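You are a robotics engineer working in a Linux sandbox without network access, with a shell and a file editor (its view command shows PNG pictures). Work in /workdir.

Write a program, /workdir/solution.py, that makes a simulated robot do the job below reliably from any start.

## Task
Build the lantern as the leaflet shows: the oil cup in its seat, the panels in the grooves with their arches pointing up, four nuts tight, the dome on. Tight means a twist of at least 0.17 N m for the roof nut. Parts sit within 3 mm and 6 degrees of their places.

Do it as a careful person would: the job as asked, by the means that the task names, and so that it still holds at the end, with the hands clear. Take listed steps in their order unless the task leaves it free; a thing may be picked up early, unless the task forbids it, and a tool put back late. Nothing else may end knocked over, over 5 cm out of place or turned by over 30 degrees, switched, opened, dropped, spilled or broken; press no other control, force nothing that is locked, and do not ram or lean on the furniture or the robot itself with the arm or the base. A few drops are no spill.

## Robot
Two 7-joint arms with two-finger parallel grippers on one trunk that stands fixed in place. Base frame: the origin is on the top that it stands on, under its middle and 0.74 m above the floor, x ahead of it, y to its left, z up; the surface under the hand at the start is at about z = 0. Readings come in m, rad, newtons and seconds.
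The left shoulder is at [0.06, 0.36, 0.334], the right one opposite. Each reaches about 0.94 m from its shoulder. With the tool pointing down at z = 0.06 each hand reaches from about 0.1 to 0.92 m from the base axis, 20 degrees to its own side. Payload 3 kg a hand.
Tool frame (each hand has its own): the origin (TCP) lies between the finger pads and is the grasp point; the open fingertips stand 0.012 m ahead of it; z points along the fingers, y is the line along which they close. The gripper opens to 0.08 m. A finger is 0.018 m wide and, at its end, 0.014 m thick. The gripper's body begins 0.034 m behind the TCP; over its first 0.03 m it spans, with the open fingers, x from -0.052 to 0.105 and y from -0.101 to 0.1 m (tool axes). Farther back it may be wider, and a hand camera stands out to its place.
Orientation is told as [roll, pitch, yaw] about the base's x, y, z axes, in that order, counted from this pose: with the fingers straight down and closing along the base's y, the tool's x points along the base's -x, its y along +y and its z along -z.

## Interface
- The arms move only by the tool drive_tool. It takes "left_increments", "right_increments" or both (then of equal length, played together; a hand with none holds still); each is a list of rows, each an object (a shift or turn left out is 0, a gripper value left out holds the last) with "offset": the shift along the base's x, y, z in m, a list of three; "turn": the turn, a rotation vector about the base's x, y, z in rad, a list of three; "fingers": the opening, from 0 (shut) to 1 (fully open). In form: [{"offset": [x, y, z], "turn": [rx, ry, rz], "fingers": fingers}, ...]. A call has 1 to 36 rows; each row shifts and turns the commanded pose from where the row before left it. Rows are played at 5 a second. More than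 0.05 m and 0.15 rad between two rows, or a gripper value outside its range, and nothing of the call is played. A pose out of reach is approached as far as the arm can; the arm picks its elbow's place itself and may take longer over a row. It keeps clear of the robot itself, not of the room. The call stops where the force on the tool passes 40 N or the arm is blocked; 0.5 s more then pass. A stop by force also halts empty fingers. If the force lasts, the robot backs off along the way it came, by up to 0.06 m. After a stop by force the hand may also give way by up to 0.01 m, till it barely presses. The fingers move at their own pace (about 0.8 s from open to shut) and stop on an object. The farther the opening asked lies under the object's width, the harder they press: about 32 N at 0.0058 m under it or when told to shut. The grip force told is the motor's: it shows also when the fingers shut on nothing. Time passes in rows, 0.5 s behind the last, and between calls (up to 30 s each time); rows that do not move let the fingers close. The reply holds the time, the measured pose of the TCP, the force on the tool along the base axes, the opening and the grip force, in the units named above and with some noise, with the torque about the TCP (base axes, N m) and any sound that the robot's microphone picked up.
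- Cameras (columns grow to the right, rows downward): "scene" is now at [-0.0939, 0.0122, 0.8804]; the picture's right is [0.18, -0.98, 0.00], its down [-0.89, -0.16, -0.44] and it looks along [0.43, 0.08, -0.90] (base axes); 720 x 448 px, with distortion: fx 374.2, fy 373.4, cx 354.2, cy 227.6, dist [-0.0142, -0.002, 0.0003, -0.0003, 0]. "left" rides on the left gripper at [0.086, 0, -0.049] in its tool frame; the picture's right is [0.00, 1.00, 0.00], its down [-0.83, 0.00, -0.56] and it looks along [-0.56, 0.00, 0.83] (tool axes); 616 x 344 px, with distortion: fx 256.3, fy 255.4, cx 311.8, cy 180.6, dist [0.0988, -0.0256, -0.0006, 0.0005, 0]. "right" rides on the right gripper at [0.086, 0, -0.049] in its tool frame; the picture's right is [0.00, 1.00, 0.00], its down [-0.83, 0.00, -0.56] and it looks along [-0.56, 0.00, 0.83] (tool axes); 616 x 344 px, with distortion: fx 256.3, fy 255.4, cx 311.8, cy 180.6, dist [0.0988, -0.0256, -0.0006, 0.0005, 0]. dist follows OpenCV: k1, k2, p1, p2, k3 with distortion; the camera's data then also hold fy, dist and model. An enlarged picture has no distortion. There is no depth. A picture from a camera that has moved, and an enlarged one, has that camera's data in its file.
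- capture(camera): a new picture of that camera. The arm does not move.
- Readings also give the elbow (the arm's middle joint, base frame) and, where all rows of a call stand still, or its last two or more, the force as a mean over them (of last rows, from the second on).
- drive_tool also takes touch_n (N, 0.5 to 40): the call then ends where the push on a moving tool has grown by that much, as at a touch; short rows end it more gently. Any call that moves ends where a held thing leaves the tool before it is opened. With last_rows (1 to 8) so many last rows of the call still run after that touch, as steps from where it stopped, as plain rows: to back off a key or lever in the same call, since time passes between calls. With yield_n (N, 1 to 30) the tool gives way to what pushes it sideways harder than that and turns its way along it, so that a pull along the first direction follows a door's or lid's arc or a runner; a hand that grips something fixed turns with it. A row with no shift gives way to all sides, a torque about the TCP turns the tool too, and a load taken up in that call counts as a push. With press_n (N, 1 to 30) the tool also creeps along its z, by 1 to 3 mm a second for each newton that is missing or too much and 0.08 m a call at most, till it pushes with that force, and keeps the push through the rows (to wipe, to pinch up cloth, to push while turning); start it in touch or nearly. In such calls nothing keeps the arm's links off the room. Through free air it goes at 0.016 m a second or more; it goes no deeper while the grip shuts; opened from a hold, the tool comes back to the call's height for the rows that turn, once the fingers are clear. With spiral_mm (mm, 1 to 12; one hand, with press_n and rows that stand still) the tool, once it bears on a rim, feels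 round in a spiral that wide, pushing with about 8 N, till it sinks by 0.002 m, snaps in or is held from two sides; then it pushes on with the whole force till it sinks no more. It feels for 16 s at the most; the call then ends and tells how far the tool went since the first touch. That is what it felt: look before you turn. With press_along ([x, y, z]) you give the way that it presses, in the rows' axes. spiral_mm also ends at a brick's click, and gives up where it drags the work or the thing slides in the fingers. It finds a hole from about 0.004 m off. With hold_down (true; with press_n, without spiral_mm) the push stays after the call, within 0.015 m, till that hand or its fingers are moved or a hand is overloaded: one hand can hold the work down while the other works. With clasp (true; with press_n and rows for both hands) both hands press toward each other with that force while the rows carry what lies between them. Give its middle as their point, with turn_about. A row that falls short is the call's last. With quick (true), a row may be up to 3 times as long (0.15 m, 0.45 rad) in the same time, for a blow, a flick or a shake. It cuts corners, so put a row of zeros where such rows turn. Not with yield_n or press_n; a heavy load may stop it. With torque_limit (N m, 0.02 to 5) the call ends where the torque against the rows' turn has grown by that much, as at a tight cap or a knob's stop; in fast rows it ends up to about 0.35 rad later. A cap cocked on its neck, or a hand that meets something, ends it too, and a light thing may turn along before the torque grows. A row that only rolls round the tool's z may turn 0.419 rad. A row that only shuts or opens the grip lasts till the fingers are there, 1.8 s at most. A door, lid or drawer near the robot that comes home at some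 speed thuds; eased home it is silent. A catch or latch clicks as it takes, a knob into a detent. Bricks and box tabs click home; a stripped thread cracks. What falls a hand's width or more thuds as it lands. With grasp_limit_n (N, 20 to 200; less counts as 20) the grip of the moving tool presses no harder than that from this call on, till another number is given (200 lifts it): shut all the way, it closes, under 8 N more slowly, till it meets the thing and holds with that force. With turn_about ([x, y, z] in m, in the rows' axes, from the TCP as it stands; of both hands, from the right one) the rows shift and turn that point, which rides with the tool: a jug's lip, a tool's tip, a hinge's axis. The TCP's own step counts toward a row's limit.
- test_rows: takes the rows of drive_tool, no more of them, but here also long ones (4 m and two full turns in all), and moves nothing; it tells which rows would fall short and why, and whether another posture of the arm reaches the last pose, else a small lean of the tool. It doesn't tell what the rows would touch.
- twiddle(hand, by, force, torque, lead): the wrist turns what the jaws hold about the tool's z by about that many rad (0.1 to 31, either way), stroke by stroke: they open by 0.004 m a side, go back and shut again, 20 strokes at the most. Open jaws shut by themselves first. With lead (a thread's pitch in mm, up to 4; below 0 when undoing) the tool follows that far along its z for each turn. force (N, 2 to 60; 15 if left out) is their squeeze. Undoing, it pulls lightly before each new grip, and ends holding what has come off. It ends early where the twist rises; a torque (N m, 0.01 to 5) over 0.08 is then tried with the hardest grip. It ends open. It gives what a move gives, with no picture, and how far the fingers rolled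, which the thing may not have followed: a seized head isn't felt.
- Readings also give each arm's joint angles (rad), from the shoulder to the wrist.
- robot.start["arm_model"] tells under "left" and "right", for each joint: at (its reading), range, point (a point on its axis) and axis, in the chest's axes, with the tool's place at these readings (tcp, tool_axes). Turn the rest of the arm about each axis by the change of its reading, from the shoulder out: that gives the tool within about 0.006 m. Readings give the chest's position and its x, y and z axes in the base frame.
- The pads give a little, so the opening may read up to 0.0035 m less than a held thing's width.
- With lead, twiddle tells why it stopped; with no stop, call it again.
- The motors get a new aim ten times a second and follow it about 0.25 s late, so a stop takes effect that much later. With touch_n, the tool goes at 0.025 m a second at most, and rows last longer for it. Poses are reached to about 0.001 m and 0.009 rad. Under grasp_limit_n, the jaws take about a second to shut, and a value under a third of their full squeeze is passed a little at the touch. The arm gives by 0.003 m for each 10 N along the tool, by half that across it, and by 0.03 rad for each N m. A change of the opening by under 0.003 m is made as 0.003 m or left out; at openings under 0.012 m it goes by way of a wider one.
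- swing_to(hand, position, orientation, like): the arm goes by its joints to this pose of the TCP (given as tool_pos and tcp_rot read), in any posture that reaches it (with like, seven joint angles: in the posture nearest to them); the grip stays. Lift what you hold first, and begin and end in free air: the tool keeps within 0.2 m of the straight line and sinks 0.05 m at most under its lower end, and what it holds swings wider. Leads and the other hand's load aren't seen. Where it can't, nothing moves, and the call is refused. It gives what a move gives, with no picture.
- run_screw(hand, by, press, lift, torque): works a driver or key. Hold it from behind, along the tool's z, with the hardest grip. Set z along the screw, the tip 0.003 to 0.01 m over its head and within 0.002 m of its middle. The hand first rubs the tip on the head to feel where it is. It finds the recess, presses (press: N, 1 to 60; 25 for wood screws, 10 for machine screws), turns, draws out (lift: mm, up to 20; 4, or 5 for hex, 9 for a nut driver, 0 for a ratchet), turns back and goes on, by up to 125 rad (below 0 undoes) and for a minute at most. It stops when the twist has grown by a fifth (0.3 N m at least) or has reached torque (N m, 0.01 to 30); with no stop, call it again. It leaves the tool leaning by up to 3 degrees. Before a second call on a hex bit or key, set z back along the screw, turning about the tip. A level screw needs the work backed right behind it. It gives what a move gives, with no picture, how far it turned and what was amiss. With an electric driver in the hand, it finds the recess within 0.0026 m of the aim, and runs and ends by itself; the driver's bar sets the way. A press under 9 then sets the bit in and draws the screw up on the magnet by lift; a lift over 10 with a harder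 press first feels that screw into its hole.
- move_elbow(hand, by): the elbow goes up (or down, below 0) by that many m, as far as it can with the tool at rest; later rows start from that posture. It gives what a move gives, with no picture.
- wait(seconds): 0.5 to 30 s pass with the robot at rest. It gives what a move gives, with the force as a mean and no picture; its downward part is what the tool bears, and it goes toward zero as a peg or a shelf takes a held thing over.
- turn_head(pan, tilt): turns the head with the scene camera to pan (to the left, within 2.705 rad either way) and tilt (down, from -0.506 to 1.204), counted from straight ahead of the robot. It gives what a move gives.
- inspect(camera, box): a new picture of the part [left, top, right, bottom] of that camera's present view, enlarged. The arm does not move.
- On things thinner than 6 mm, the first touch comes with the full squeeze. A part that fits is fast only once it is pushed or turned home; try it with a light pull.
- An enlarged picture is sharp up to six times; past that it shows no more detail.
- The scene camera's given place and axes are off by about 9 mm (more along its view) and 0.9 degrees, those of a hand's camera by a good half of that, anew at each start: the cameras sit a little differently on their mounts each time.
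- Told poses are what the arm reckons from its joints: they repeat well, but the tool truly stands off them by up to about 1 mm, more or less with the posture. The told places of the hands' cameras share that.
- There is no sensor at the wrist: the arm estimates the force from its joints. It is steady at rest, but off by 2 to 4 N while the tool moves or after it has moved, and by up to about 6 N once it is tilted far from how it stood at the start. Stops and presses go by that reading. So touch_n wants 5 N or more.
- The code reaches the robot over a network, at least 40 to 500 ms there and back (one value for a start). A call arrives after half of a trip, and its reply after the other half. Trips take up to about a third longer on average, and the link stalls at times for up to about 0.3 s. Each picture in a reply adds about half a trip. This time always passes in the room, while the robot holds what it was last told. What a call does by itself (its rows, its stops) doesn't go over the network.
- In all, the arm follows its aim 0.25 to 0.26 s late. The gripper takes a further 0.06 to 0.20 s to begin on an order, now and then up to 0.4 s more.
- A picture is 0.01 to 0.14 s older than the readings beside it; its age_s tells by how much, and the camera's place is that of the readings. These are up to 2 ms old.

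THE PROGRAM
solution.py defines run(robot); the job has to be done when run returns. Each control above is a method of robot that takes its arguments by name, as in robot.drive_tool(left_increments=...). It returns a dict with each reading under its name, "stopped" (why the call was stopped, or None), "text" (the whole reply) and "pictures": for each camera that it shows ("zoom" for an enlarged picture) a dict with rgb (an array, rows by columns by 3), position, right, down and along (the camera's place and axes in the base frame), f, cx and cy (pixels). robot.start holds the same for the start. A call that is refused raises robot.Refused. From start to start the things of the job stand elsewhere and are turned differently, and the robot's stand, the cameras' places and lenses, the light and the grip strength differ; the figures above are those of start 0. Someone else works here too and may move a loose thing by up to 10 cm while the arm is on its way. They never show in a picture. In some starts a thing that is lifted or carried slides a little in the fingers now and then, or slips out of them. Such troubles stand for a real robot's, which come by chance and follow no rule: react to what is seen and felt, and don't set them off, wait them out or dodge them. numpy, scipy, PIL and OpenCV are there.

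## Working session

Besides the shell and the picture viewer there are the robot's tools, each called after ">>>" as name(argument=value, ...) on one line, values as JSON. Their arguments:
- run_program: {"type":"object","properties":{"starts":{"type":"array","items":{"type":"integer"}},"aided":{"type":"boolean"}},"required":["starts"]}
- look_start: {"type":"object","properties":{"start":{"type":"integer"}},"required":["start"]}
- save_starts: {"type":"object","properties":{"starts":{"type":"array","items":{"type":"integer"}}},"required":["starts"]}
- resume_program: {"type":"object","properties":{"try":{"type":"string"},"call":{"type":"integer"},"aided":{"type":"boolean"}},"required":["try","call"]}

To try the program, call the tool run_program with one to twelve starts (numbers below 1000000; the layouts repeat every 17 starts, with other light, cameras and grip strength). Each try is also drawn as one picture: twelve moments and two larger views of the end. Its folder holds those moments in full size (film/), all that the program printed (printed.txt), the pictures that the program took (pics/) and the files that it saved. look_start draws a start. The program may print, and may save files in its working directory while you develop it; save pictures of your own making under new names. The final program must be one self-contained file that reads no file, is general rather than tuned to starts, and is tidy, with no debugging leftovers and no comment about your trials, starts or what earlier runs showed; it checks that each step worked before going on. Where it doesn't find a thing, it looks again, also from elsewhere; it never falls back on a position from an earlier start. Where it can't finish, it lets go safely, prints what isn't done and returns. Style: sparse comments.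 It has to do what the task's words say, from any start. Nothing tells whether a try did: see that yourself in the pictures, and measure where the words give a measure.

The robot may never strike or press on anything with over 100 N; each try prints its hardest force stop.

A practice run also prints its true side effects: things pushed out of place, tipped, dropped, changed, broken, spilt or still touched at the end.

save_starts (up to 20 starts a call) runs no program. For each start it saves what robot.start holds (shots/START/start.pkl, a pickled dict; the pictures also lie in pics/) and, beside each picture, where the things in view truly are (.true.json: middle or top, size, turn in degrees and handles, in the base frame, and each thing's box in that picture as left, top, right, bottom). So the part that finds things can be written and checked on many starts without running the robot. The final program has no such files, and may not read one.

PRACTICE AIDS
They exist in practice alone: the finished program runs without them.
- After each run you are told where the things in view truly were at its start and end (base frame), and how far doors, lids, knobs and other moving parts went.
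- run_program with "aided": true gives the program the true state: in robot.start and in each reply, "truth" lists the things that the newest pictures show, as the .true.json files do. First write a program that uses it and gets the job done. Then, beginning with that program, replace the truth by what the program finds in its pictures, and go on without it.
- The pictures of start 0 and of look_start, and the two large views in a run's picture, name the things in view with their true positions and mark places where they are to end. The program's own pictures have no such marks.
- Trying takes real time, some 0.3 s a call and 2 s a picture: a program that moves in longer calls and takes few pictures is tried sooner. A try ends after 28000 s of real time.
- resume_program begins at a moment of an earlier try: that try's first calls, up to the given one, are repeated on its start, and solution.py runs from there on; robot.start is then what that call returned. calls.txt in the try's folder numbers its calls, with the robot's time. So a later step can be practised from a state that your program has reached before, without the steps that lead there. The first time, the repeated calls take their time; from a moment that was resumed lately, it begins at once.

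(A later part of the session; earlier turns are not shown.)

```bash
cd /workdir; cat src/d_arm.py src/e_cell.py
```

```text
# ---------------------------------------------------------------- arms

REST = np.array([0, -0.75, 0, 2., 0, np.pi - 1.25, 0])
# The most that each joint turns in one swing.
PACES = np.array([1, 1, 1, 1.2, 1.2, 1.2, 3])


def hand_balls(opening):
    """Balls (x, y, z, radius) that fill the hand in the tool frame; the fingers come first."""
    half = opening / MM / 2
    balls = [(x, side * (half + out), z, r) for side in (-1, 1)
             for x, out, z, r in ((-2, 7, 4.5, 7.5), (2, 7, 4.5, 7.5), (0, 9, -8, 9), (0, 16, -24, 11))]
    balls += [(0, y, -53, 19) for y in range(-84, 85, 21)] + [(0, y, -76, 31) for y in range(-72, 73, 36)]
    balls += [(93, 0, -63, 14), (70, 0, -74, 20), (42, 0, -76, 22), (-37, 0, -61, 18)]
    return MM * np.array(balls)


def filling(thing):
    """Balls (x, y, z, radius) that fill a part in its own frame."""
    balls = []
    for x, y, _, low, high in thing.shape.bulk:
        half = np.array([x, y, (high - low) / 2])
        radius = np.clip(half.min(), 0.008, 0.015)
        spans = [np.linspace(-1, 1, 1 + int(np.ceil(h / 0.012))) * h for h in np.maximum(half - radius, 0)]
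        balls += [(*at + [0, 0, (low + high) / 2], radius) for at in np.stack(np.meshgrid(*spans), -1).reshape(-1, 3)]
    return np.array(balls)


def placed(poses, balls):
    return balls[:, :3] @ np.swapaxes(poses[..., :3, :3], -1, -2) + poses[..., None, :3, 3]


class Chain:
    """Kinematics of an arm, for many postures at once."""

    def __init__(self, model, chest):
        self.zero = np.array(model['at'])
        self.low, self.high = np.transpose(model['range'])
        self.points, self.axes = np.add(model['point'], chest), unit(np.array(model['axis']))
        self.tip = frame(np.add(model['tcp'], chest), model['tool_axes'])
        self.cross = np.cross(np.eye(3), self.axes[:, None])
        self.mirror = np.sign(self.axes[0, 2]) ** np.arange(1, 8)
        (_, shoulder, _, elbow, wrist, _, flange), a = self.points, self.axes * self.mirror[:, None]
        balls = [(0, shoulder + s * a[1], 0.062) for s in (-0.07, 0, 0.07)]
        balls += [(2, shoulder + s * a[2], 0.062) for s in (0.1, 0.18, 0.25)]
        balls += [(3, elbow + s * a[3], 0.06) for s in (-0.055, 0, 0.055)]
        balls += [(4, wrist - s * a[4] + t * a[5], r) for s, t, r in
                  ((0.3, 0, 0.062), (0.23, 0, 0.06), (0.15, 0.06, 0.045), (0.08, 0.075, 0.045), (0, 0.075, 0.055))]
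        balls += [(5, wrist, 0.056)] + [(5, flange - s * a[6], 0.052) for s in (0.135, 0.09, 0.04)]
        self.link = np.array([ball[0] for ball in balls])
        self.centres = np.array([[*ball[1], 1] for ball in balls])
        self.radii = np.array([ball[2] for ball in balls])

    def links(self, joints):
        angle = (joints - self.zero)[..., None, None]
        turn = np.eye(3) + np.sin(angle) * self.cross + (1 - np.cos(angle)) * (self.cross @ self.cross)
        links = np.tile(SAME, turn.shape[:-2] + (1, 1))
        links[..., :3, :3] = turn
        links[..., :3, 3] = self.points - (turn @ self.points[..., None])[..., 0]
        for k in range(1, 7):
            links[..., k, :, :] = links[..., k - 1, :, :] @ links[..., k, :, :]
        return links

    def tool(self, joints):
        return self.links(joints)[..., 6, :, :] @ self.tip

    def balls(self, joints):
        return (self.links(joints)[..., self.link, :3, :] @ self.centres[..., None])[..., 0]

    def jacobian(self, joints):
        links = self.links(joints)
        tool = links[:, 6] @ self.tip
        axes = (links[..., :3, :3] @ self.axes[..., None])[..., 0]
        points = (links[..., :3, :3] @ self.points[..., None])[..., 0] + links[..., :3, 3]
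        return tool, np.concatenate([np.cross(axes, tool[:, None, :3, 3] - points), 0.3 * axes], 2).swapaxes(1, 2)

    def solve(self, joints, goals, rounds=8):
        """The postures near the given ones that reach the goals, and whether they do."""
        for _ in range(rounds):
            tool, rates = self.jacobian(joints)
            way, turn = gap(tool, goals)
            error = np.c_[way, 0.3 * turn]
            across = rates.swapaxes(1, 2)
            step = (across @ np.linalg.solve(rates @ across + 2e-4 * np.eye(6), error[..., None]))[..., 0]
            step /= np.maximum(1, np.abs(step).max(1, keepdims=True) / 0.5)
            joints = np.clip(joints + step, self.low + 0.05, self.high - 0.05)
        return joints, norm(error, axis=1) < 5e-4

    def guesses(self, goals):
        """A rough posture for each goal, with the elbow swung at random."""
        joints = np.tile([0, 0.1, 0, 2.1, 0, 0.95, 0], (len(goals), 1))
        way = goals[:, :3, 3] - self.points[1]
        swing = RANDOM.normal(0, 0.8, len(goals))
        joints[:, 0], joints[:, 2] = np.arctan2(way[:, 1], way[:, 0]) + swing, -swing
        joints[:, [1, 4]] += RANDOM.normal(0, 0.4, (len(goals), 2))
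        joints *= self.mirror
        tools = self.tool(joints)
        joints[:, 6] = self.mirror[6] * np.sum(gap(tools, goals)[1] * tools[:, :3, 2], 1)
        middle = (self.low[6] + self.high[6]) / 2 + RANDOM.normal(0, 0.4, len(goals))
        joints[:, 6] = (joints[:, 6] - middle + np.pi) % (2 * np.pi) + middle - np.pi
        return np.clip(joints, self.low + 0.1, self.high - 0.1)


class Arm:
    """One arm with its hand and camera."""

    def __init__(self, name, cell):
        self.name, self.cell, self.load = name, cell, []
        self.chain = Chain(cell.readings['arm_model'][name], cell.readings['chest position'])
        self.wood, self.barred = np.zeros(2), []
        self.pinch, self.width, self.patience = None, 0., 0
        self.lens = cell.readings['pictures'][name]
        self.eye = inv(self.pose) @ frame(self.lens['position'], [self.lens[axis] for axis in ('right', 'down', 'along')])

    def reading(self, key):
        return np.array(self.cell.readings[f'{self.name}_{key}'])

    @property
    def pose(self):
        pose = shift(*self.reading('tool_pos'))
        pose[:3, :3] = Rotation.from_euler('xyz', self.reading('tcp_rot')).as_matrix()
        return pose @ FINGERS_DOWN

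    @property
    def joints(self):
        return self.reading('joint angles')

    @property
    def opening(self):
        return float(self.reading('opening'))

    def look(self, points=None, margin=0.01):
        """A picture enlarged round the points, or of the whole view."""
        size = np.array(self.lens['rgb'].shape[1::-1])
        low, high = np.zeros(2), size
        if points is not None:
            local = apply(inv(self.pose @ self.eye), points)
            depth = np.maximum(local[:, 2:], 0.02)
            flat = np.vstack([local[:, :2] - margin, local[:, :2] + margin]) / np.vstack([depth, depth])
            pixels = flat * self.lens['f'] + [self.lens['cx'], self.lens['cy']]
            low, high = np.clip([pixels.min(0), pixels.max(0)], 0, size)
            half = size / 2 * np.clip(np.max((high - low) / size), 1 / 6, 1)
            middle = np.clip((low + high) / 2, half, size - half)
            low, high = middle - half, middle + half
        box = [int(round(edge)) for edge in (*low, *high)]
        picture = self.cell.call('inspect', camera=self.name, box=box)['pictures']['zoom']
        view = View(picture, self.pose @ self.eye)
        view.wood = self.wood
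        view.fingers = [Thing('finger', self.pose @ side @ shift(y=self.opening / 2)) for side in turns(2)]
        return view

    def calibrate(self):
        """Finds how the camera sits on its mount from its view of the open fingers."""
        self.grip(0.08)
        edges = np.vstack([PAD_EDGES, PAD_EDGES * [1, -1, 1]])
        for _ in range(3):
            view = self.look(apply(self.pose, edges).reshape(-1, 3), 0.016)
            axes = frame(self.pose[:3, 3], view.pose[:3, :3].T)
            for spread in np.outer([1, 1 / 2, 1 / 3], [0.01, 0.01, 0.018, 0.03, 0.03, 0.03]):
                move, support = view.align(*view.dots(apply(self.pose, edges), 500), axes, spread)
                view.pose = inv(move) @ view.pose
            if support > 0.85:
                self.eye = inv(self.pose) @ view.pose
                return
        raise Trouble(f'the {self.name} camera does not show the fingers clearly')

    def drive(self, rows, **options):
        reply = self.cell.call('drive_tool', **{self.name + '_increments': rows}, **options)
        return reply['stopped']

    def grip(self, opening):
        self.drive([{'fingers': min(1., opening / 0.08)}])

    def go(self, goal, step=0.04, opening=None, touch=None):
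        """Moves the tool straight to a pose. With touch, tells whether it met something first."""
        way, turn = gap(self.pose, goal)
        count = int(np.clip(np.ceil(max(norm(way) / step, norm(turn) / 0.13)), 1, 36))
        rows = [{'offset': (way / count).tolist(), 'turn': (turn / count).tolist()} for _ in range(count)]
        if opening is not None:
            rows[0]['fingers'] = min(1., opening / 0.08)
        stopped = self.drive(rows, **({'touch_n': touch} if touch else {}))
        if stopped and touch and 'force' in stopped:
            return True
        way, turn = gap(self.pose, goal)
        if stopped or norm(way) > 0.007 or norm(turn) > 0.04:
            self.barred.append(goal)
            raise Trouble(stopped or f'the {self.name} hand fell short of its goal')
        return False

    def rise(self, height, **options):
        return self.go(shift(z=height) @ self.pose, **options)

    def swing(self, joints):
        """Goes to a posture by the joints; if that is refused, the tool is driven along the first part of the way."""
        pose = self.chain.tool(joints)
        angles = Rotation.from_matrix((pose @ FINGERS_DOWN)[:3, :3]).as_euler('xyz')
        for between in np.linspace(self.joints, joints, 4)[1:]:
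            try:
                stopped = self.cell.call('swing_to', hand=self.name, position=pose[:3, 3].tolist(),
                                         orientation=angles.tolist(), like=joints.tolist())['stopped']
            except Trouble:
                self.go(self.chain.tool(between))
                continue
            apart = norm(self.chain.balls(self.joints) - self.chain.balls(joints), axis=1).max()
            if stopped or apart > 0.06 or abs(self.joints[6] - joints[6]) > 1:
                raise Trouble(stopped or f'the {self.name} arm came to another posture than planned')
            return

    def room(self, joints, boxes, their_joints):
        """Clearances of the arm's balls from the room, from the other arm and from its own upper end."""
        chain, other, hand = self.chain, self.cell.other(self).chain, hand_balls(0.08)
        balls = np.concatenate([chain.balls(joints), placed(chain.tool(joints), hand)], -2)
        theirs = np.vstack([other.balls(their_joints), placed(other.tool(their_joints), hand)])
        radii, links, ends = np.r_[chain.radii, hand[:, 3]], slice(3, -len(hand)), slice(-len(hand) - 7, None)
        room = np.minimum(distance(balls[..., links, :], boxes), balls[..., links, 2]) - radii[links]
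        apart = (cdist(balls.reshape(-1, 3), theirs) - radii).min(1).reshape(balls.shape[:-1]) - radii - 0.02
        own = np.min([norm(balls[..., ends, :] - balls[..., [k], :], axis=-1) for k in range(6)], 0) - 0.062
        own = np.minimum(own, distance(balls[..., ends, :], self.cell.columns)) - radii[ends]
        return np.concatenate([room, apart, own], -1)

    def rate(self, paths, opening, spare=()):
        """Cost of each path of tool poses (inf if it can't be done), and the posture at its last pose."""
        if not len(paths):
            return np.zeros(0), np.zeros((0, 7))
        boxes, hand, chain = self.cell.boxes(spare), hand_balls(opening), self.chain
        spots = placed(paths, hand)
        room = np.minimum(distance(spots, boxes), spots[..., 2]) - hand[:, 3]
        room = np.minimum(room, distance(spots, self.cell.columns) - hand[:, 3] - 0.008)
        room[..., :8] += 0.004 * (spots[..., :8, 2] < 0.03) * (room[..., :8] > 0.002)
        room = room.min((1, 2))
        costs, postures = np.full(len(paths), np.inf), np.zeros((len(paths), 7))
        free = np.flatnonzero(room > 0.002)
        if not len(free):
            return costs, postures
        tries = int(np.clip(500 // len(free), 8, 60))
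        index = np.repeat(free, tries)
        joints = chain.solve(chain.guesses(paths[index, 0]), paths[index, 0], 14)[0]
        worst = np.zeros(len(index))
        for k in range(paths.shape[1]):
            joints, reached = chain.solve(joints, paths[index, k], 6)
            limit = np.minimum(joints - chain.low, chain.high - joints).min(1)
            clear = self.room(joints, boxes, REST).min(1)
            supple = np.linalg.svd(chain.jacobian(joints)[1], compute_uv=False)[:, -1]
            cost = (3 * np.maximum(0.35 - limit, 0) + 15 * np.maximum(0.06 - clear, 0)
                    + 20 * np.maximum(0.09 - supple, 0) + 0.05 * np.sum(joints[:, [2, 4]] ** 2, 1))
            fair = reached & (limit > 0.09) & (clear > 0.01) & (np.abs(joints[:, [2, 4]]).max(1) < 1.7)
            worst = np.maximum(worst, np.where(fair, cost, np.inf))
        worst += 0.03 * np.abs(joints - self.joints)[:, :6].max(1)
        best = np.arange(len(free)) * tries + worst.reshape(-1, tries).argmin(1)
        costs[free], postures[free] = worst[best] + 40 * np.maximum(0.015 - room[free], 0), joints[best]
        for pose in self.barred:
            apart = np.abs(paths - pose)
            costs += 3 * np.any((apart[..., 3].max(-1) < 0.04) & (apart[..., :3].max((-1, -2)) < 0.25), 1)
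        return costs, postures

    def route(self, start, goal):
        """The shortest chain of postures between which hand, load and arm stay clear and the tool nearly upright."""
        chain, boxes, ends = self.chain, self.cell.boxes(), np.array([start, goal])
        balls = np.vstack([hand_balls(self.opening)] + [np.c_[placed(thing.place, filling(thing)), filling(thing)[:, 3]]
                                                        for thing in self.load])

        def room(joints):
            spots = placed(chain.tool(joints), balls)
            return np.c_[np.minimum(distance(spots, boxes + self.cell.columns), spots[..., 2]) - balls[:, 3],
                         self.room(joints, boxes, self.cell.other(self).joints)]

        def clear(joints):
            return np.all(room(joints) > least, 1) & (tilt_of(chain.tool(joints)) < steepest)

        least, steepest = np.minimum(room(ends).min(0) - 0.004, 0.022), tilt_of(chain.tool(ends)).max() + 0.6
        over = np.vstack([chain.solve(ends, shift(z=up) @ chain.tool(ends))[0] for up in (0.05, 0.13)])
        others = over[2] + RANDOM.uniform(0, 1, (200, 1)) * (over[3] - over[2])
        others += RANDOM.uniform(0, 1, (200, 1)) ** 2 * (REST - others) * [1, 1, 1, 1, 1, 1, 0]
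        others += RANDOM.uniform(0, 0.4, (200, 1)) * RANDOM.normal(size=(200, 7))
        others = np.vstack([over, np.clip(others, chain.low + 0.15, chain.high - 0.15)])
        stops = np.vstack([ends, others[clear(others)]])
        lengths, checked = 0.4 + cdist(stops / PACES, stops / PACES), set()
        for _ in range(400):
            before = dijkstra(lengths, indices=1, return_predecessors=True)[1]
            path = [0]
            while path[-1] != 1 and before[0] >= 0:
                path.append(before[path[-1]])
            for a, b in set(zip(path, path[1:])) - checked:
                if clear(np.linspace(stops[a], stops[b], 2 + int(np.abs(stops[b] - stops[a]).max() / 0.04))).all():
                    checked.add((a, b))
                else:
                    lengths[a, b] = lengths[b, a] = np.inf
            if before[0] >= 0 and checked >= set(zip(path, path[1:])):
                return stops[path]
        raise Trouble(f'no clear way for the {self.name} arm')

    def travel(self, goal):
        """Swings to a posture by a clear route."""
        if np.abs(goal - self.joints).max() > 0.02:
            stops = self.route(self.joints, goal)
            for a, b in zip(stops, stops[1:]):
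                for joints in np.linspace(a, b, int(np.ceil(np.max(np.abs(b - a) / PACES))) + 1)[1:]:
                    self.swing(joints)

    def park(self, roll=None):
        self.travel(np.r_[REST[:6], np.clip(self.joints[6], -2.5, 1) if roll is None else roll])


# ---------------------------------------------------------------- the room

ROLLS = -np.pi / 2, 0, -np.pi, np.pi / 2, -2.4, -0.8


class Cell:
    """The robot, the room round it and the parts on the table."""

    def __init__(self, robot):
        self.robot, self.readings = robot, dict(robot.start)
        self.arms = [Arm(name, self) for name in ('left', 'right')]
        self.columns = [(shift(*arm.chain.points[1, :2]), (radius, radius, radius, 0, top))
                        for arm in self.arms for radius, top in ((0.096, 0.22), (0.101, 0.152))]
        self.fixtures, self.leaflet = [], []
        self.grid = np.stack(np.meshgrid(np.arange(0, 1.1, 0.005), np.arange(-1.2, 1.2, 0.005), 0), -1)[:, :, 0]
        self.bare = np.zeros(self.grid.shape[:2], bool)
        self.things, self.missing = [], []

    def call(self, name, **arguments):
        try:
            reply = getattr(self.robot, name)(**arguments)
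        except self.robot.Refused as refusal:
            raise Trouble(f'{name} was refused: {refusal}')
        self.readings.update(reply)
        return reply

    def other(self, arm):
        return self.arms[arm is self.arms[0]]

    def standing(self):
        """All parts whose place is known and that are not in a hand."""
        return [member for thing in self.things if thing.holder is None and thing not in self.missing
                for member in thing.family()]

    def known(self):
        return self.standing() + [thing for arm in self.arms for thing in arm.load]

    def boxes(self, spare=()):
        return self.fixtures + [box for thing in self.standing() if thing not in spare for box in thing.boxes()]

    def survey(self, things):
        """Raises both arms, calibrates their cameras, maps the room and finds the things."""
        self.things, self.missing = list(things), list(things)
        lift = [{'offset': [-0.01, 0, 0.04]}] * 3
        self.call('drive_tool', left_increments=lift, right_increments=lift)
        for arm in self.arms:
            arm.swing(REST)
        for arm in self.arms:
            arm.calibrate()
        for roll in (0, -np.pi / 2):
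            for arm in self.arms:
                arm.park(roll)
                view = arm.look()
                pixels = view.project(self.grid)
                seen = view.shows(pixels) & (norm(self.grid - view.pose[:3, 3], axis=2) < 1.25)
                columns, rows = pixels[seen].round().astype(int).T
                if not roll:
                    x, y, _ = self.grid[seen].T
                    arm.wood = view.wood = np.median(view.tints()[rows, columns][(x < 0.45) & (abs(y) < 0.45)], 0)
                self.bare[seen] |= grow(grow(np.logical_or(*view.masks()), -2), 2)[rows, columns]
                self.scan(arm, view)
        self.map_room()
        if self.missing:
            self.find()

    def map_room(self):
        """Puts walls at the table's far and left edges, and the leaflet where the table is covered."""
        _, labels, stats, _ = cv2.connectedComponentsWithStats(grow(self.bare, -4).astype(np.uint8))
        table = grow(labels == 1 + np.argmax(stats[1:, 4]), 4)
        xs, ys = self.grid[0, :, 0], self.grid[:, 0, 1]
        self.far, (self.right, self.left) = xs[table.sum(0) > 40].max(), ys[table.sum(1) > 40][[0, -1]]
        self.fixtures = [(shift(self.far + 0.995), (1, 3, 0, -1, 3)), (shift(y=self.left + 1), (3, 1, 0, -1, 3)),
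                         (shift(-0.01), (0.06, 0.05, 0.05, 0, 0.9)), (SAME, (0.07, 0.07, 0.07, 0, 0.03))]
        x, y = self.grid[..., 0], self.grid[..., 1]
        covered = ~table & (x > 0.3) & (x < self.far - 0.02) & (y > self.right + 0.02) & (y < self.left - 0.03)
        count, labels, stats, _ = cv2.connectedComponentsWithStats(grow(covered, -5).astype(np.uint8))
        if count > 1:
            covered &= grow(labels == 1 + np.argmax(stats[1:, 4]), 10)
            rows = np.flatnonzero(covered.sum(1) > 3)
            front = np.c_[xs[covered[rows].argmax(1)], ys[rows]]
            near = front[front[:, 1] > front[-1, 1] - 0.3].astype(np.float32)
            dx, dy, x0, y0 = cv2.fitLine(near, cv2.DIST_L1, 0, 1e-3, 1e-3).ravel()
            corner = shift(x0 + (front[-1, 1] - y0) * dx / dy, front[-1, 1]) @ spin(z=-np.arctan(dx / dy))
            self.leaflet = [Thing('leaflet', corner)]
            self.fixtures += [(corner @ shift(0.097, -0.22), (0.102 - 0.024 * k, 0.228, 0, 0, 0.068 * (k + 1)))
                              for k in range(4)]

    def scan(self, arm, view):
        """Looks closely at each blob of the view that no known part explains."""
        for bounds, middle, area in list(view.blobs(self.known())):
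            spot = view.ground(middle, 0.015)
            if not self.missing or not view.shows(bounds, 1).all() or spot[0] < 0 or norm(spot - view.pose[:3, 3]) > 1.1:
                continue
            corners = np.stack(np.meshgrid(*bounds.T), -1).reshape(-1, 2)
            close = arm.look(view.ground(corners, 0.015), 0.025)
            aim = close.project(spot)
            for _ in range(3):
                blobs = [blob for blob in close.blobs(self.known()) if close.shows(blob[0], 1).all()]
                found = blobs and self.missing and close.identify(
                    min(blobs, key=lambda blob: norm(blob[1] - aim))[1], self.missing, self.known())
                if not found:
                    break
                thing, pose = found
                thing.move(pose)
                self.missing.remove(thing)

    def overviews(self, rolls):
        for roll in rolls:
            for arm in self.arms:
                self.other(arm).park()
                arm.park(roll)
                yield arm, arm.look()

    def find(self):
        """Looks from above, all round, for the things that are missing."""
        for arm, view in self.overviews(ROLLS):
            self.scan(arm, view)
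            if not self.missing:
                return

    def clues(self, thing):
        """Places to look for a part at: unexplained blobs, where it was last, where it may be hidden."""
        last = cloud([thing]).mean(0)
        for rolls in (ROLLS[:2], ROLLS[2:]):
            spots = [view.ground(middle, 0.01) for _, view in self.overviews(rolls)
                     for _, middle, _ in view.blobs(self.known() + self.leaflet)]
            spots = [spot for spot in spots if 0 < spot[0] < self.far and self.right < spot[1] < self.left]
            yield from sorted(spots, key=lambda spot: norm(spot - last))[:3]
            yield last
        yield from (other.pose[:3, 3] for other in self.things if other.load or other.kind in RACKED)

    def look_round(self, spot):
        """Up to three views of a place from different sides."""
        top = height(np.r_[spot[:2], 0] + np.insert(0.04 * circle(8), 2, 0, 1), self.boxes()).max().clip(0, 0.15)
        spot = np.r_[spot[:2], 0.02 + top / 2]
        poses = np.array([shift(*spot) @ yaw @ spin(y=tilt) @ FINGERS_DOWN @ shift(0.56 * far - 0.086, 0, 0.049 - 0.83 * far)
                          for far, tilt in ((0.3, 0), (0.37, 0), (0.33, -0.4)) for yaw in turns(12)])
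        sides, tours = unit(poses[:, :2, 0]), []
        for arm in self.arms:
            costs, postures = arm.rate(poses[:, None], 0.08)
            costs, tour = np.minimum(2 * costs + 0.3 * (np.arange(36) // 12), 20), []
            for _ in range(3):
                tour.append((costs.min(), postures[costs.argmin()]))
                costs = costs + 4 * np.maximum(sides @ sides[costs.argmin()], 0) ** 2
            tours.append((sum(cost for cost, _ in tour), arm, [posture for cost, posture in tour if cost < 20]))
        _, arm, postures = min(tours, key=lambda tour: tour[0])
        self.other(arm).park()
        views = []
        for posture in sorted(postures, key=lambda posture: posture[6]):
            try:
                arm.travel(posture)
                views.append(arm.look(spot + np.outer([-1, 1], [0, 0, top / 2]), 0.09))
            except Trouble:
                arm.barred.append(arm.chain.tool(posture))
        return views
```

```bash
cd /workdir; cat src/f_job.py
```

```text
# ---------------------------------------------------------------- handling

STEEPEST = 58 * DEG
MIDDLE = np.array([0.38, 0])
FROM_ABOVE = 0, -12, 12, -24, 24, -36, 36, 46, 55
FROM_BESIDE = [sign * lean for lean in (44, 62, 78, 93, 108, 124, 138) for sign in (1, -1)]
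EDGEWAYS = [spin(z=90 * DEG), spin(z=-90 * DEG)]
# How far a part may have slid down or aside between the pads, and how much better it then has to fit.
SLIDES = (0, 0, 0), (0.003, 0, 0.055), (0.011, 0, 0.12), (0.019, 0, 0.12), (0, 0.003, 0.08)
Plan = namedtuple('Plan', 'cost seat arm pinch grasp posture', defaults=[np.inf, 0] + [None] * 4)


class Pinch:
    """A way to take a part, in mm and degrees.

    The pads close at a height over its foot, with the tool leaning from its axis and drawn back; the hand
    lifts it by hover, and has to let go when it is still short of its seat.
    """

    def __init__(self, height, width, opening, hover, leans, spins=turns(24), back=0, short=0, thin=False):
        self.width, self.opening, self.hover, self.back, self.short = MM * np.array([width, opening, hover, back, short])
        self.clearance, self.bite = (0.3 * MM, -0.5 * MM) if thin else (2.5 * MM, 4 * MM)
        self.poses = np.array([yaw @ shift(z=height * MM) @ spin(y=lean * DEG) @ FINGERS_DOWN @ shift(z=-self.back)
                               for lean in leans for yaw in spins])
        self.tips = MM * np.array([(x, side * y, 12) for x in (-9, 9) for side in (-1, 1)
                                   for y in (width / 2, opening / 2 + 12)])

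    def grasps(self, pose, boxes):
        """Tool poses in the part's frame, raised till the fingertips clear what is under them, and their costs."""
        tools = pose @ self.poses
        tips = placed(tools, self.tips)
        lift = np.maximum(height(tips, boxes) + self.clearance - tips[..., 2], 0).max(1)
        depth = np.abs(tools[:, 2, :3]) @ [0.009, 0, 0.012 - self.back]
        tools[:, 2, 3] += lift
        fair = (tilt_of(tools) < STEEPEST) & (lift < depth - self.bite)
        return inv(pose) @ tools[fair], (1.2 * tilt_of(tools) + 5 * np.abs(tools[:, 2, 1]))[fair]

    def descents(self, goals, sweep=0.):
        """Key poses of the way down to each goal, from the goal up."""
        twists = [goals @ spin(z=angle) for angle in (-sweep, sweep) if sweep]
        return np.stack(twists + [shift(z=self.hover * part) @ goals for part in (0, 0.25, 0.6, 1)], 1)


# The pinches that a part can be mounted with, and further ones to move it with.
# A panel slides the last of its way by itself: held down there, it would lever the posts over.
MOUNTING = {'cup': [Pinch(25, 39.5, 60, 80, FROM_ABOVE), Pinch(19, 38, 56, 80, FROM_BESIDE)],
            'post': [Pinch(91, 14, 28, 135, FROM_ABOVE, turns(4)), Pinch(91, 14, 28, 90, (44, -44, 54, -54), turns(4))],
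            'panel': [Pinch(83, 2, 20, 105, (0, -12, 12, -24, 24, -36, 36, 48), turns(2), short=35),
                      Pinch(72, 74, 80, 90, (44, -44, 54, -54), EDGEWAYS, short=51, thin=True)],
            'roof': [Pinch(19.5, 54, 74, 80, (0, -12, 12, -24, 24, 36))],
            'nut': [Pinch(16.5, 25, 40, 70, [0])],
            'dome': [Pinch(66, 15, 36, 70, FROM_ABOVE), Pinch(23, 57, 76, 80, FROM_BESIDE)]}
MOVING = {**MOUNTING,
          'post': [Pinch(at, 14, 26, 70, FROM_BESIDE[2:-2], turns(4)) for at in (57, 25, 91)],
          'panel': [Pinch(at, 74, 80, 70, (48, -48, 62, -62, 118, -118, 132, -132), EDGEWAYS, thin=True)
                    for at in (45, 18, 74)],
          'nut': [Pinch(16.5, 25, 40, 70, FROM_ABOVE), Pinch(14.5, 25, 38, 70, FROM_BESIDE, back=6)]}
ANYHOW = Pinch(0, 0, 48, 60, FROM_ABOVE)
SHUT = Pinch(0, 0, 0, 70, (0, -20, 20, -40, 40), turns(12), back=12)
BY_STUD = Pinch(121, 6, 40, 70, [0])
RING = Pinch(25.5, 31, 44, 70, (0, -12, 12), [SAME, spin(z=np.pi)])


class Handler:
    """Takes parts, carries them and puts them on the table."""

    def __init__(self, robot):
        self.cell, self.base = Cell(robot), Thing('base')
        self.reserved = []
        self.unsure, self.parted = set(), set()

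    def hand_of(self, thing):
        return thing.holder if thing.holder in self.cell.arms else None

    def loose(self):
        return [thing for thing in self.cell.standing() if thing.holder is None and thing.kind in MOVING]

    def placings(self, arm, thing, pinch, grasps, seats, sweep=0.):
        """Cost and hovering posture for each grasp at each seat."""
        goals = np.array([shift(z=pinch.short * seat[2, 2]) @ seat @ grasp for grasp in grasps for seat, _ in seats])
        _, first, index = np.unique(goals.reshape(-1, 16).round(4) + 0., axis=0, return_index=True, return_inverse=True)
        goals, index = goals[first], index.ravel()
        outward = goals[:, :2, 3] - self.base.pose[:2, 3]
        facing = np.sum(unit(goals[:, :2, 0]) * unit(outward), 1)
        fair = np.abs(facing) > 0.97 if sweep else tilt_of(goals) < STEEPEST
        costs, postures = np.full(len(goals), np.inf), np.zeros((len(goals), 7))
        costs[fair], postures[fair] = arm.rate(pinch.descents(goals[fair], sweep), pinch.opening, [thing])
        costs += 1.2 * tilt_of(goals) + 0.2 * (abs(norm(outward, axis=1) - 0.05) < 0.03) * (1 - facing)
        return (costs[index].reshape(len(grasps), -1) + [cost for _, cost in seats],
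                postures[index].reshape(len(grasps), -1, 7))

    def blind(self, arm, thing, tools):
        """Whether something stands between the camera and a thing when the hand is just over these poses."""
        eyes = (shift(z=0.03) @ tools @ arm.eye)[:, :3, 3]
        sight = np.linspace(eyes, cloud([thing]).mean(0), 30)[:-5]
        return distance(sight, self.cell.boxes((thing.holder or thing).family())).min(0) < 0.003

    def choose(self, thing, pinches, seats, sweep=0., limit=np.inf):
        """The cheapest plan to take a thing to one of the seats."""
        best, boxes = Plan(limit), self.cell.boxes([thing])
        for rank, pinch in enumerate(pinches):
            origin = shift(*cloud([thing]).mean(0)) if pinch is ANYHOW else thing.pose
            grasps, extra = pinch.grasps(origin, boxes)
            grasps, extra = inv(thing.pose) @ origin @ grasps, extra + 0.5 * rank
            fair = tilt_of(np.array([seat for seat, _ in seats])[:, None] @ grasps).min(0) < STEEPEST
            for arm in self.cell.arms:
                chosen = np.flatnonzero(fair & (extra < best.cost))
                costs, postures = arm.rate(pinch.descents(thing.pose @ grasps[chosen]), pinch.opening, [thing])
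                costs += extra[chosen] + 0.2 * (np.abs(arm.joints - REST)[:6].max() < 0.1)
                costs += 1.5 * self.blind(arm, thing, thing.pose @ grasps[chosen])
                cheap = [k for k in np.argsort(costs) if costs[k] < best.cost][:max(5, 300 // len(seats))]
                if cheap:
                    costs = costs[cheap, None] + self.placings(arm, thing, pinch, grasps[chosen[cheap]], seats, sweep)[0]
                    if costs.min() < best.cost:
                        k, seat = np.unravel_index(costs.argmin(), costs.shape)
                        best = Plan(costs.min(), seat, arm, pinch, grasps[chosen[cheap[k]]], postures[cheap[k]])
        return best

    def free_spots(self, thing, count):
        """Roomy places in the middle part of the table, each with a cost."""
        cell = self.cell
        spots = np.stack(np.meshgrid(np.arange(0.22, cell.far - 0.12, 0.02), np.arange(-0.44, 0.45, 0.02), 0), -1)
        spots = spots.reshape(-1, 3)
        boxes = cell.boxes(thing.family()) + self.reserved
        boxes.append((self.base.pose, LANTERN))
        points = apply(LYING[thing.kind] if thing.kind in MARKS else SAME, thing.shape.points)
        room = distance(spots, boxes) - max(norm(points[:, :2], axis=1).max(), 0.018)
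        tall = distance(spots + [0, 0, 0.09], [box for box in boxes if box[1][4] > 0.06])
        feet = distance(spots, cell.columns)
        costs = (20 * np.maximum(0.06 - room, 0) + 8 * np.maximum(0.17 - tall, 0) + 8 * np.maximum(0.25 - feet, 0)
                 + norm(spots[:, :2] - MIDDLE, axis=1) + 0.5 * norm(spots[:, :2] - thing.pose[:2, 3], axis=1))
        costs[(room < 0.008) | (spots[:, 1] < cell.right + 0.1)] = np.inf
        chosen = []
        while len(chosen) < count and np.isfinite(costs.min()):
            chosen.append((shift(*spots[costs.argmin()]), costs.min()))
            costs[norm(spots - chosen[-1][0][:3, 3], axis=1) < 0.07] = np.inf
        if not chosen:
            raise Trouble('there is no free place on the table')
        return chosen

    def table_seats(self, thing, attitude, count=4):
        return [(spot @ yaw @ attitude, cost) for spot, cost in self.free_spots(thing, count) for yaw in turns(12)]

    def mislay(self, thing):
        thing.attach(None, thing.pose)
        self.cell.things += [thing] * (thing not in self.cell.things)
        self.cell.missing.append(thing)
        self.unsure.add(thing)

    def lose(self, thing, why):
        self.mislay(thing)
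        raise Trouble(why)

    def locate(self, arm, view, thing, spread):
        """Measures a thing on the table, as far as the view shows it; if it has gone, it counts as missing."""
        points, before = cloud(thing.family()), thing.pose
        others = [other for other in self.cell.standing() if other not in thing.family()]
        if np.mean(view.shows(view.project(points)) & ~view.hidden(points, others)) < 0.2:
            return
        spins, rise = not (upright(thing) and thing.kind in ROUND), 0.002 * (not upright(thing))
        support = view.fit(thing, shift(*cloud([thing]).mean(0)), [spread, spread, rise, 0, 0, spins * spread * 12],
                           self.cell.known())
        thing.move(shift(z=before[2, 3] - thing.pose[2, 3]) @ thing.pose)
        shown = view.outline(thing.family()) & ~view.outline(view.fingers + arm.load)
        if support < 0.25 or not shown.any() or view.masks()[1][shown].mean() > (0.45 if thing.kind == 'panel' else 0.3):
            thing.move(before)
            arm.barred += [arm.pose] * (thing.kind in RACKED)
            self.lose(thing, f'the {thing.kind} is not where it was')

    def refine(self, view, thing):
        """Measures a part within the play that its holder leaves it."""
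        lean = 0.02 if thing.holder is self.base else 0.1
        play = {'post': [0.001, 0.001, 0, 0.015, 0.015, 0.1], 'panel': [0.002, 0.001, 0, lean, 0.005, 0.02],
                'roof': [0.002, 0.002, 0, 0, 0, 0.02]}.get(thing.kind, [0.002, 0.002, 0, 0, 0, 0])
        return view.fit(thing, thing.pose, play, self.cell.known())

    def holds(self, arm):
        return abs(arm.opening - arm.width) < min(0.003, 0.6 * arm.width)

    def check_hold(self, arm, thing):
        if not self.holds(arm):
            raise Trouble(f'the {thing.kind} has slipped in the fingers')

    def measure_held(self, arm, view, thing, slides=SLIDES):
        """Measures how a part lies between the pads; a slide is believed only if it fits clearly better."""
        self.check_hold(arm, thing)
        if thing.kind in MARKS:
            thing.attach(arm, squared(thing.place))
        before, known, tried = thing.pose, self.cell.known(), []
        play = [0.0002, 0.0006, 0, 0.008, 0.015, 0.01] if thing.kind in MARKS else [0.001, 0.0006, 0, 0.003, 0.003, 0]
        level = frame(arm.pose[:3, 3], [np.cross(arm.pose[:3, 1], [0, 0, 1]), arm.pose[:3, 1], [0, 0, 1]])
        for drop, aside, doubt in slides:
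            thing.move(shift(z=-drop) @ before)
            if thing.kind in ROUND:
                support = view.fit(thing, level, [0.0003 + aside, 0.0006, 0.004 * (not aside), 0, 0, 0], known)
            else:
                if doubt:
                    view.fit(thing, level, [aside, 0, 0.004 * (not aside), 0, 0, 0], known)
                support = view.fit(thing, arm.pose, play, known)
            tried.append((support - doubt, thing.pose))
        support, pose = max(tried, key=lambda entry: entry[0])
        thing.move(pose if support > 0.25 else before)
        if support <= 0.25:
            raise Trouble(f'the {thing.kind} cannot be made out in the fingers')

    def over(self, thing, goal):
        """The pose from which the open fingers come straight down round a thing."""
        way = unit([0, 0, 1] - goal[2, 1] * goal[:3, 1])
        return shift(*way * np.clip(cloud([thing])[:, 2].max() - goal[2, 3] + 0.022, 0.015, 0.06)) @ goal

    def hover(self, thing, plan):
        """Brings the open hand over a thing."""
        arm, root, planned = plan.arm, thing.holder or thing, thing.pose
        self.cell.other(arm).park()
        arm.travel(plan.posture)
        self.locate(arm, arm.look(cloud(root.family()), 0.02), root, 0.014)
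        if norm(gap(planned, thing.pose)[0]) > 0.01:
            raise Trouble(f'the {thing.kind} stands off the place that was planned for')
        arm.go(self.over(thing, thing.pose @ plan.grasp), opening=plan.pinch.opening)

    def approach(self, thing, plan):
        """Brings the open hand over a thing and measures it from close by."""
        arm, root = plan.arm, thing.holder or thing
        self.hover(thing, plan)
        view = arm.look(cloud([thing]))
        if root is thing:
            self.locate(arm, view, thing, 0.004)
            if thing.kind in MARKS and not upright(thing) and turn_right_way([view], thing, self.cell.known()):
                thing.move(lying(thing, LYING[thing.kind]))
                raise Trouble(f'the {thing.kind} lies the other way round than was planned for')
        elif self.refine(view, thing) < (0.3 if thing in self.unsure or root is self.base else 0.5):
            self.lose(thing, f'the {thing.kind} is not in its place in the {root.kind}')
        elif thing.kind == 'post':
            self.unsure.discard(thing)
            if find_grooves(view, thing):
                raise Trouble('the post has its grooves on other sides than was planned for')

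    def reach(self, thing, plan):
        arm, goal = plan.arm, thing.pose @ plan.grasp
        arm.go(shift(*0.7 * gap(goal, self.over(thing, goal))[0]) @ goal)
        deeper = 0.003 * (plan.pinch.bite < 0)
        if arm.go(shift(z=-deeper) @ goal, step=0.004, touch=7) and gap(goal, arm.pose)[0][2] > 0.002:
            arm.barred.append(goal)
            raise Trouble(f'the hand met something on its way down to the {thing.kind}')

    def take(self, thing, plan):
        arm, pinch = plan.arm, plan.pinch
        self.reach(thing, plan)
        arm.grip(0)
        if arm.opening < 0.001 or pinch.width and abs(arm.opening - pinch.width) > 0.003:
            arm.grip(pinch.opening)
            arm.barred.append(arm.pose)
            raise Trouble(f'the fingers did not close well on the {thing.kind}')
        askew = gap(inv(plan.grasp), inv(arm.pose) @ thing.pose)[0]
        thing.attach(arm, shift(askew[0], 0, askew[2]) @ inv(plan.grasp))
        arm.pinch, arm.width, arm.patience = pinch, arm.opening, 3
        arm.drive([{'offset': [0, 0, 0.002]}] * 2)
        arm.rise(0.016, step=0.005)
        arm.rise(pinch.hover - 0.02, step=0.03)
        self.check_hold(arm, thing)

    def carry(self, arm, thing, seats, sweep=0.):
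        """Brings the held thing over the best of the seats and tells which that is."""
        costs, postures = self.placings(arm, thing, arm.pinch, [inv(thing.place)], seats, sweep)
        if not np.isfinite(costs.min()):
            raise Trouble(f'the {thing.kind} cannot be brought to its place as it is held')
        arm.travel(postures[0, costs.argmin()])
        return int(costs.argmin())

    def release(self, arm, thing, holder, place):
        arm.grip(arm.pinch.opening)
        thing.attach(holder, place)
        arm.rise(0.03, step=0.01)
        arm.rise(0.04)

    def set_down(self, arm, thing, seats, rest=None):
        """Puts the held thing on the table. Without a rest pose that it comes to, it has to be looked for."""
        seat = seats[self.carry(arm, thing, seats)][0]
        arm.go(shift(z=0.03) @ seat @ inv(thing.place))
        if rest is not None:
            self.measure_held(arm, arm.look(cloud([thing]), 0.015), thing)
        arm.go(shift(z=-0.004) @ seat @ inv(thing.place), step=0.002, touch=5)
        self.cell.things += [thing] * (thing not in self.cell.things)
        if rest is None:
            self.mislay(thing)
            self.release(arm, thing, None, thing.pose)
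        else:
            self.release(arm, thing, None, levelled(thing.pose, rest))
            self.locate(arm, arm.look(cloud([thing]), 0.02), thing, 0.008)

    def put_away(self, arm, thing):
        """Puts a held thing on the table as it is, or with the hand straightened."""
        straight = spin(*unit(np.cross(arm.pose[:3, 2], [0, 0, -1])) * tilt_of(arm.pose))
        options = [(thing.pose, 0, 0), (straight @ thing.pose, 0.003, 1.5), (straight @ thing.pose, 0.015, 3)]
        seats = [(seat, cost + extra) for pose, up, extra in options
                 for seat, cost in self.table_seats(thing, shift(z=up) @ grounded(thing.kind, pose), 14)]
        self.set_down(arm, thing, seats)

    def shift_to(self, thing, pinches, seats, rest, limit):
        """Moves a thing to one of these places on the table; False if no arm can at less than this cost."""
        plan = self.choose(thing, pinches, seats, limit=limit)
        if plan.arm:
            self.approach(thing, plan)
            self.take(thing, plan)
            self.set_down(plan.arm, thing, seats, rest)
        return bool(plan.arm)

    def stand_up(self, thing, limit):
        """Sets a round part upright in a roomy place; a lying one with the hand tilted first one way, then the other."""
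        leans = (0,) if upright(thing) or thing.kind != 'nut' else (8, 16)
        seats = [(seat, cost + lean / 15) for lean in leans
                 for seat, cost in self.table_seats(thing, shift(z=8.6 * MM * np.sin(lean * DEG)) @ spin(y=lean * DEG))]
        return self.shift_to(thing, MOVING[thing.kind], seats, SAME, limit)

    def lay_down(self, thing, limit):
        """Lays a part in a roomy place, turned so that a tilted hand can take it there."""
        rest, pinch = LYING[thing.kind], (MOVING if thing.kind in ROUND else MOUNTING)[thing.kind][-1]
        grasps = pinch.grasps(rest, [])[0]
        grasps = grasps[(tilt_of(grasps) < STEEPEST) & (np.abs((rest @ grasps)[:, 2, 1]) < 0.01)]
        seats = self.table_seats(thing, rest)
        later = np.min([self.placings(arm, thing, pinch, grasps, seats)[0] for arm in self.cell.arms], (0, 1))
        seats = [(seat, cost) for (seat, _), cost in zip(seats, later) if np.isfinite(cost)]
        return bool(seats) and self.shift_to(thing, MOVING[thing.kind], seats, rest, limit)

    def fetch(self, thing, limit):
        """Takes a part any way round and puts it in a roomy place."""
        return self.shift_to(thing, [ANYHOW], self.table_seats(thing, grounded(thing.kind, thing.pose)), None, limit)

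    def make_room(self, thing):
        """Moves a loose part to a better place or attitude; False if no hand gets at it."""
        return not thing.holder and any(
            thing.kind not in MARKS and self.stand_up(thing, limit)
            or thing.kind in LYING and not upright(thing) and self.lay_down(thing, limit)
            or thing.kind == 'nut' and self.fetch(thing, limit) for limit in (5.3, np.inf))

    def open_ways(self, thing):
        """Short shifts over the table that nothing bars to a thing, those to the most room first."""
        balls, ways = placed(thing.pose, filling(thing)), np.insert(0.06 * circle(16), 2, 0, 1)
        tracks = balls + np.linspace(0, ways, 7, axis=1)[:, :, None]
        room = distance(tracks, self.cell.boxes([thing]) + self.cell.columns).min(2)
        ends = tracks[:, -1].mean(1)
        costs = norm(ends[:, :2] - MIDDLE, axis=1) - 3 * np.minimum(room[:, -1], 0.08) + RANDOM.uniform(0, 0.1, 16)
        fair = (room.min(1) > min(room[0, 0] - 0.003, 0.02)) & (ends[:, 1] > self.cell.right + 0.06)
        return [ways[k] for k in np.argsort(costs) if fair[k]]

    def rake(self, thing):
        """Pushes a loose part toward open ground with the shut fingers, or draws it with their tips on top of it."""
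        balls = filling(thing)
        spots, low = placed(thing.pose, balls), cloud([thing])[:, 2].min()
        top = max(spots, key=lambda spot: spot[2] - 2 * norm((spot - spots.mean(0))[:2])) + [0, 0, balls[0, 3]]
        for way, behind in product(self.open_ways(thing), (True, False)[int(top[2] - low < 0.012):]):
            back = behind * (0.025 - ((cloud([thing]) - top) @ unit(way)).min())
            tools = shift(*top - back * unit(way) - [0, 0, behind * (top[2] - low - 0.008)]) @ SHUT.poses
            way = way + back * unit(way) / 2
            paths = np.stack([shift(*way * part + [0, 0, up * (top[2] - low + 0.04)]) @ tools
                              for part, up in ((1, 1), (1, 0), (0.5, 0), (0, 0), (0, 1))], 1)
            for arm in self.cell.arms:
                costs, postures = arm.rate(paths, 0, [thing])
                costs += 2 * tilt_of(tools)
                if np.isfinite(costs.min()):
                    self.cell.other(arm).park()
                    arm.travel(postures[costs.argmin()])
                    arm.go(shift(z=0.02) @ tools[costs.argmin()], opening=0)
                    self.mislay(thing)
                    arm.go(shift(z=-0.003 if behind else -0.015) @ tools[costs.argmin()], step=0.002, touch=6)
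                    push = {'touch_n': 15} if behind else {'press_n': 6, 'press_along': [0, 0, -1]}
                    arm.drive([{'offset': (way / 20).tolist()}] * 20, **push)
                    return True
        return False

    def clear_round(self, thing):
        """Moves a loose neighbour away from a thing; False if there is none left that a hand gets at."""
        for other in sorted(self.loose(), key=lambda other: norm(gap(thing.pose, other.pose)[0])):
            near = distance(cloud([thing]), other.boxes()).min() < 0.03 + 1.5 * cloud([other])[:, 2].max()
            if near and other is not thing and (thing, other) not in self.parted and self.make_room(other):
                self.parted.add((thing, other))
                return True
        return False
```

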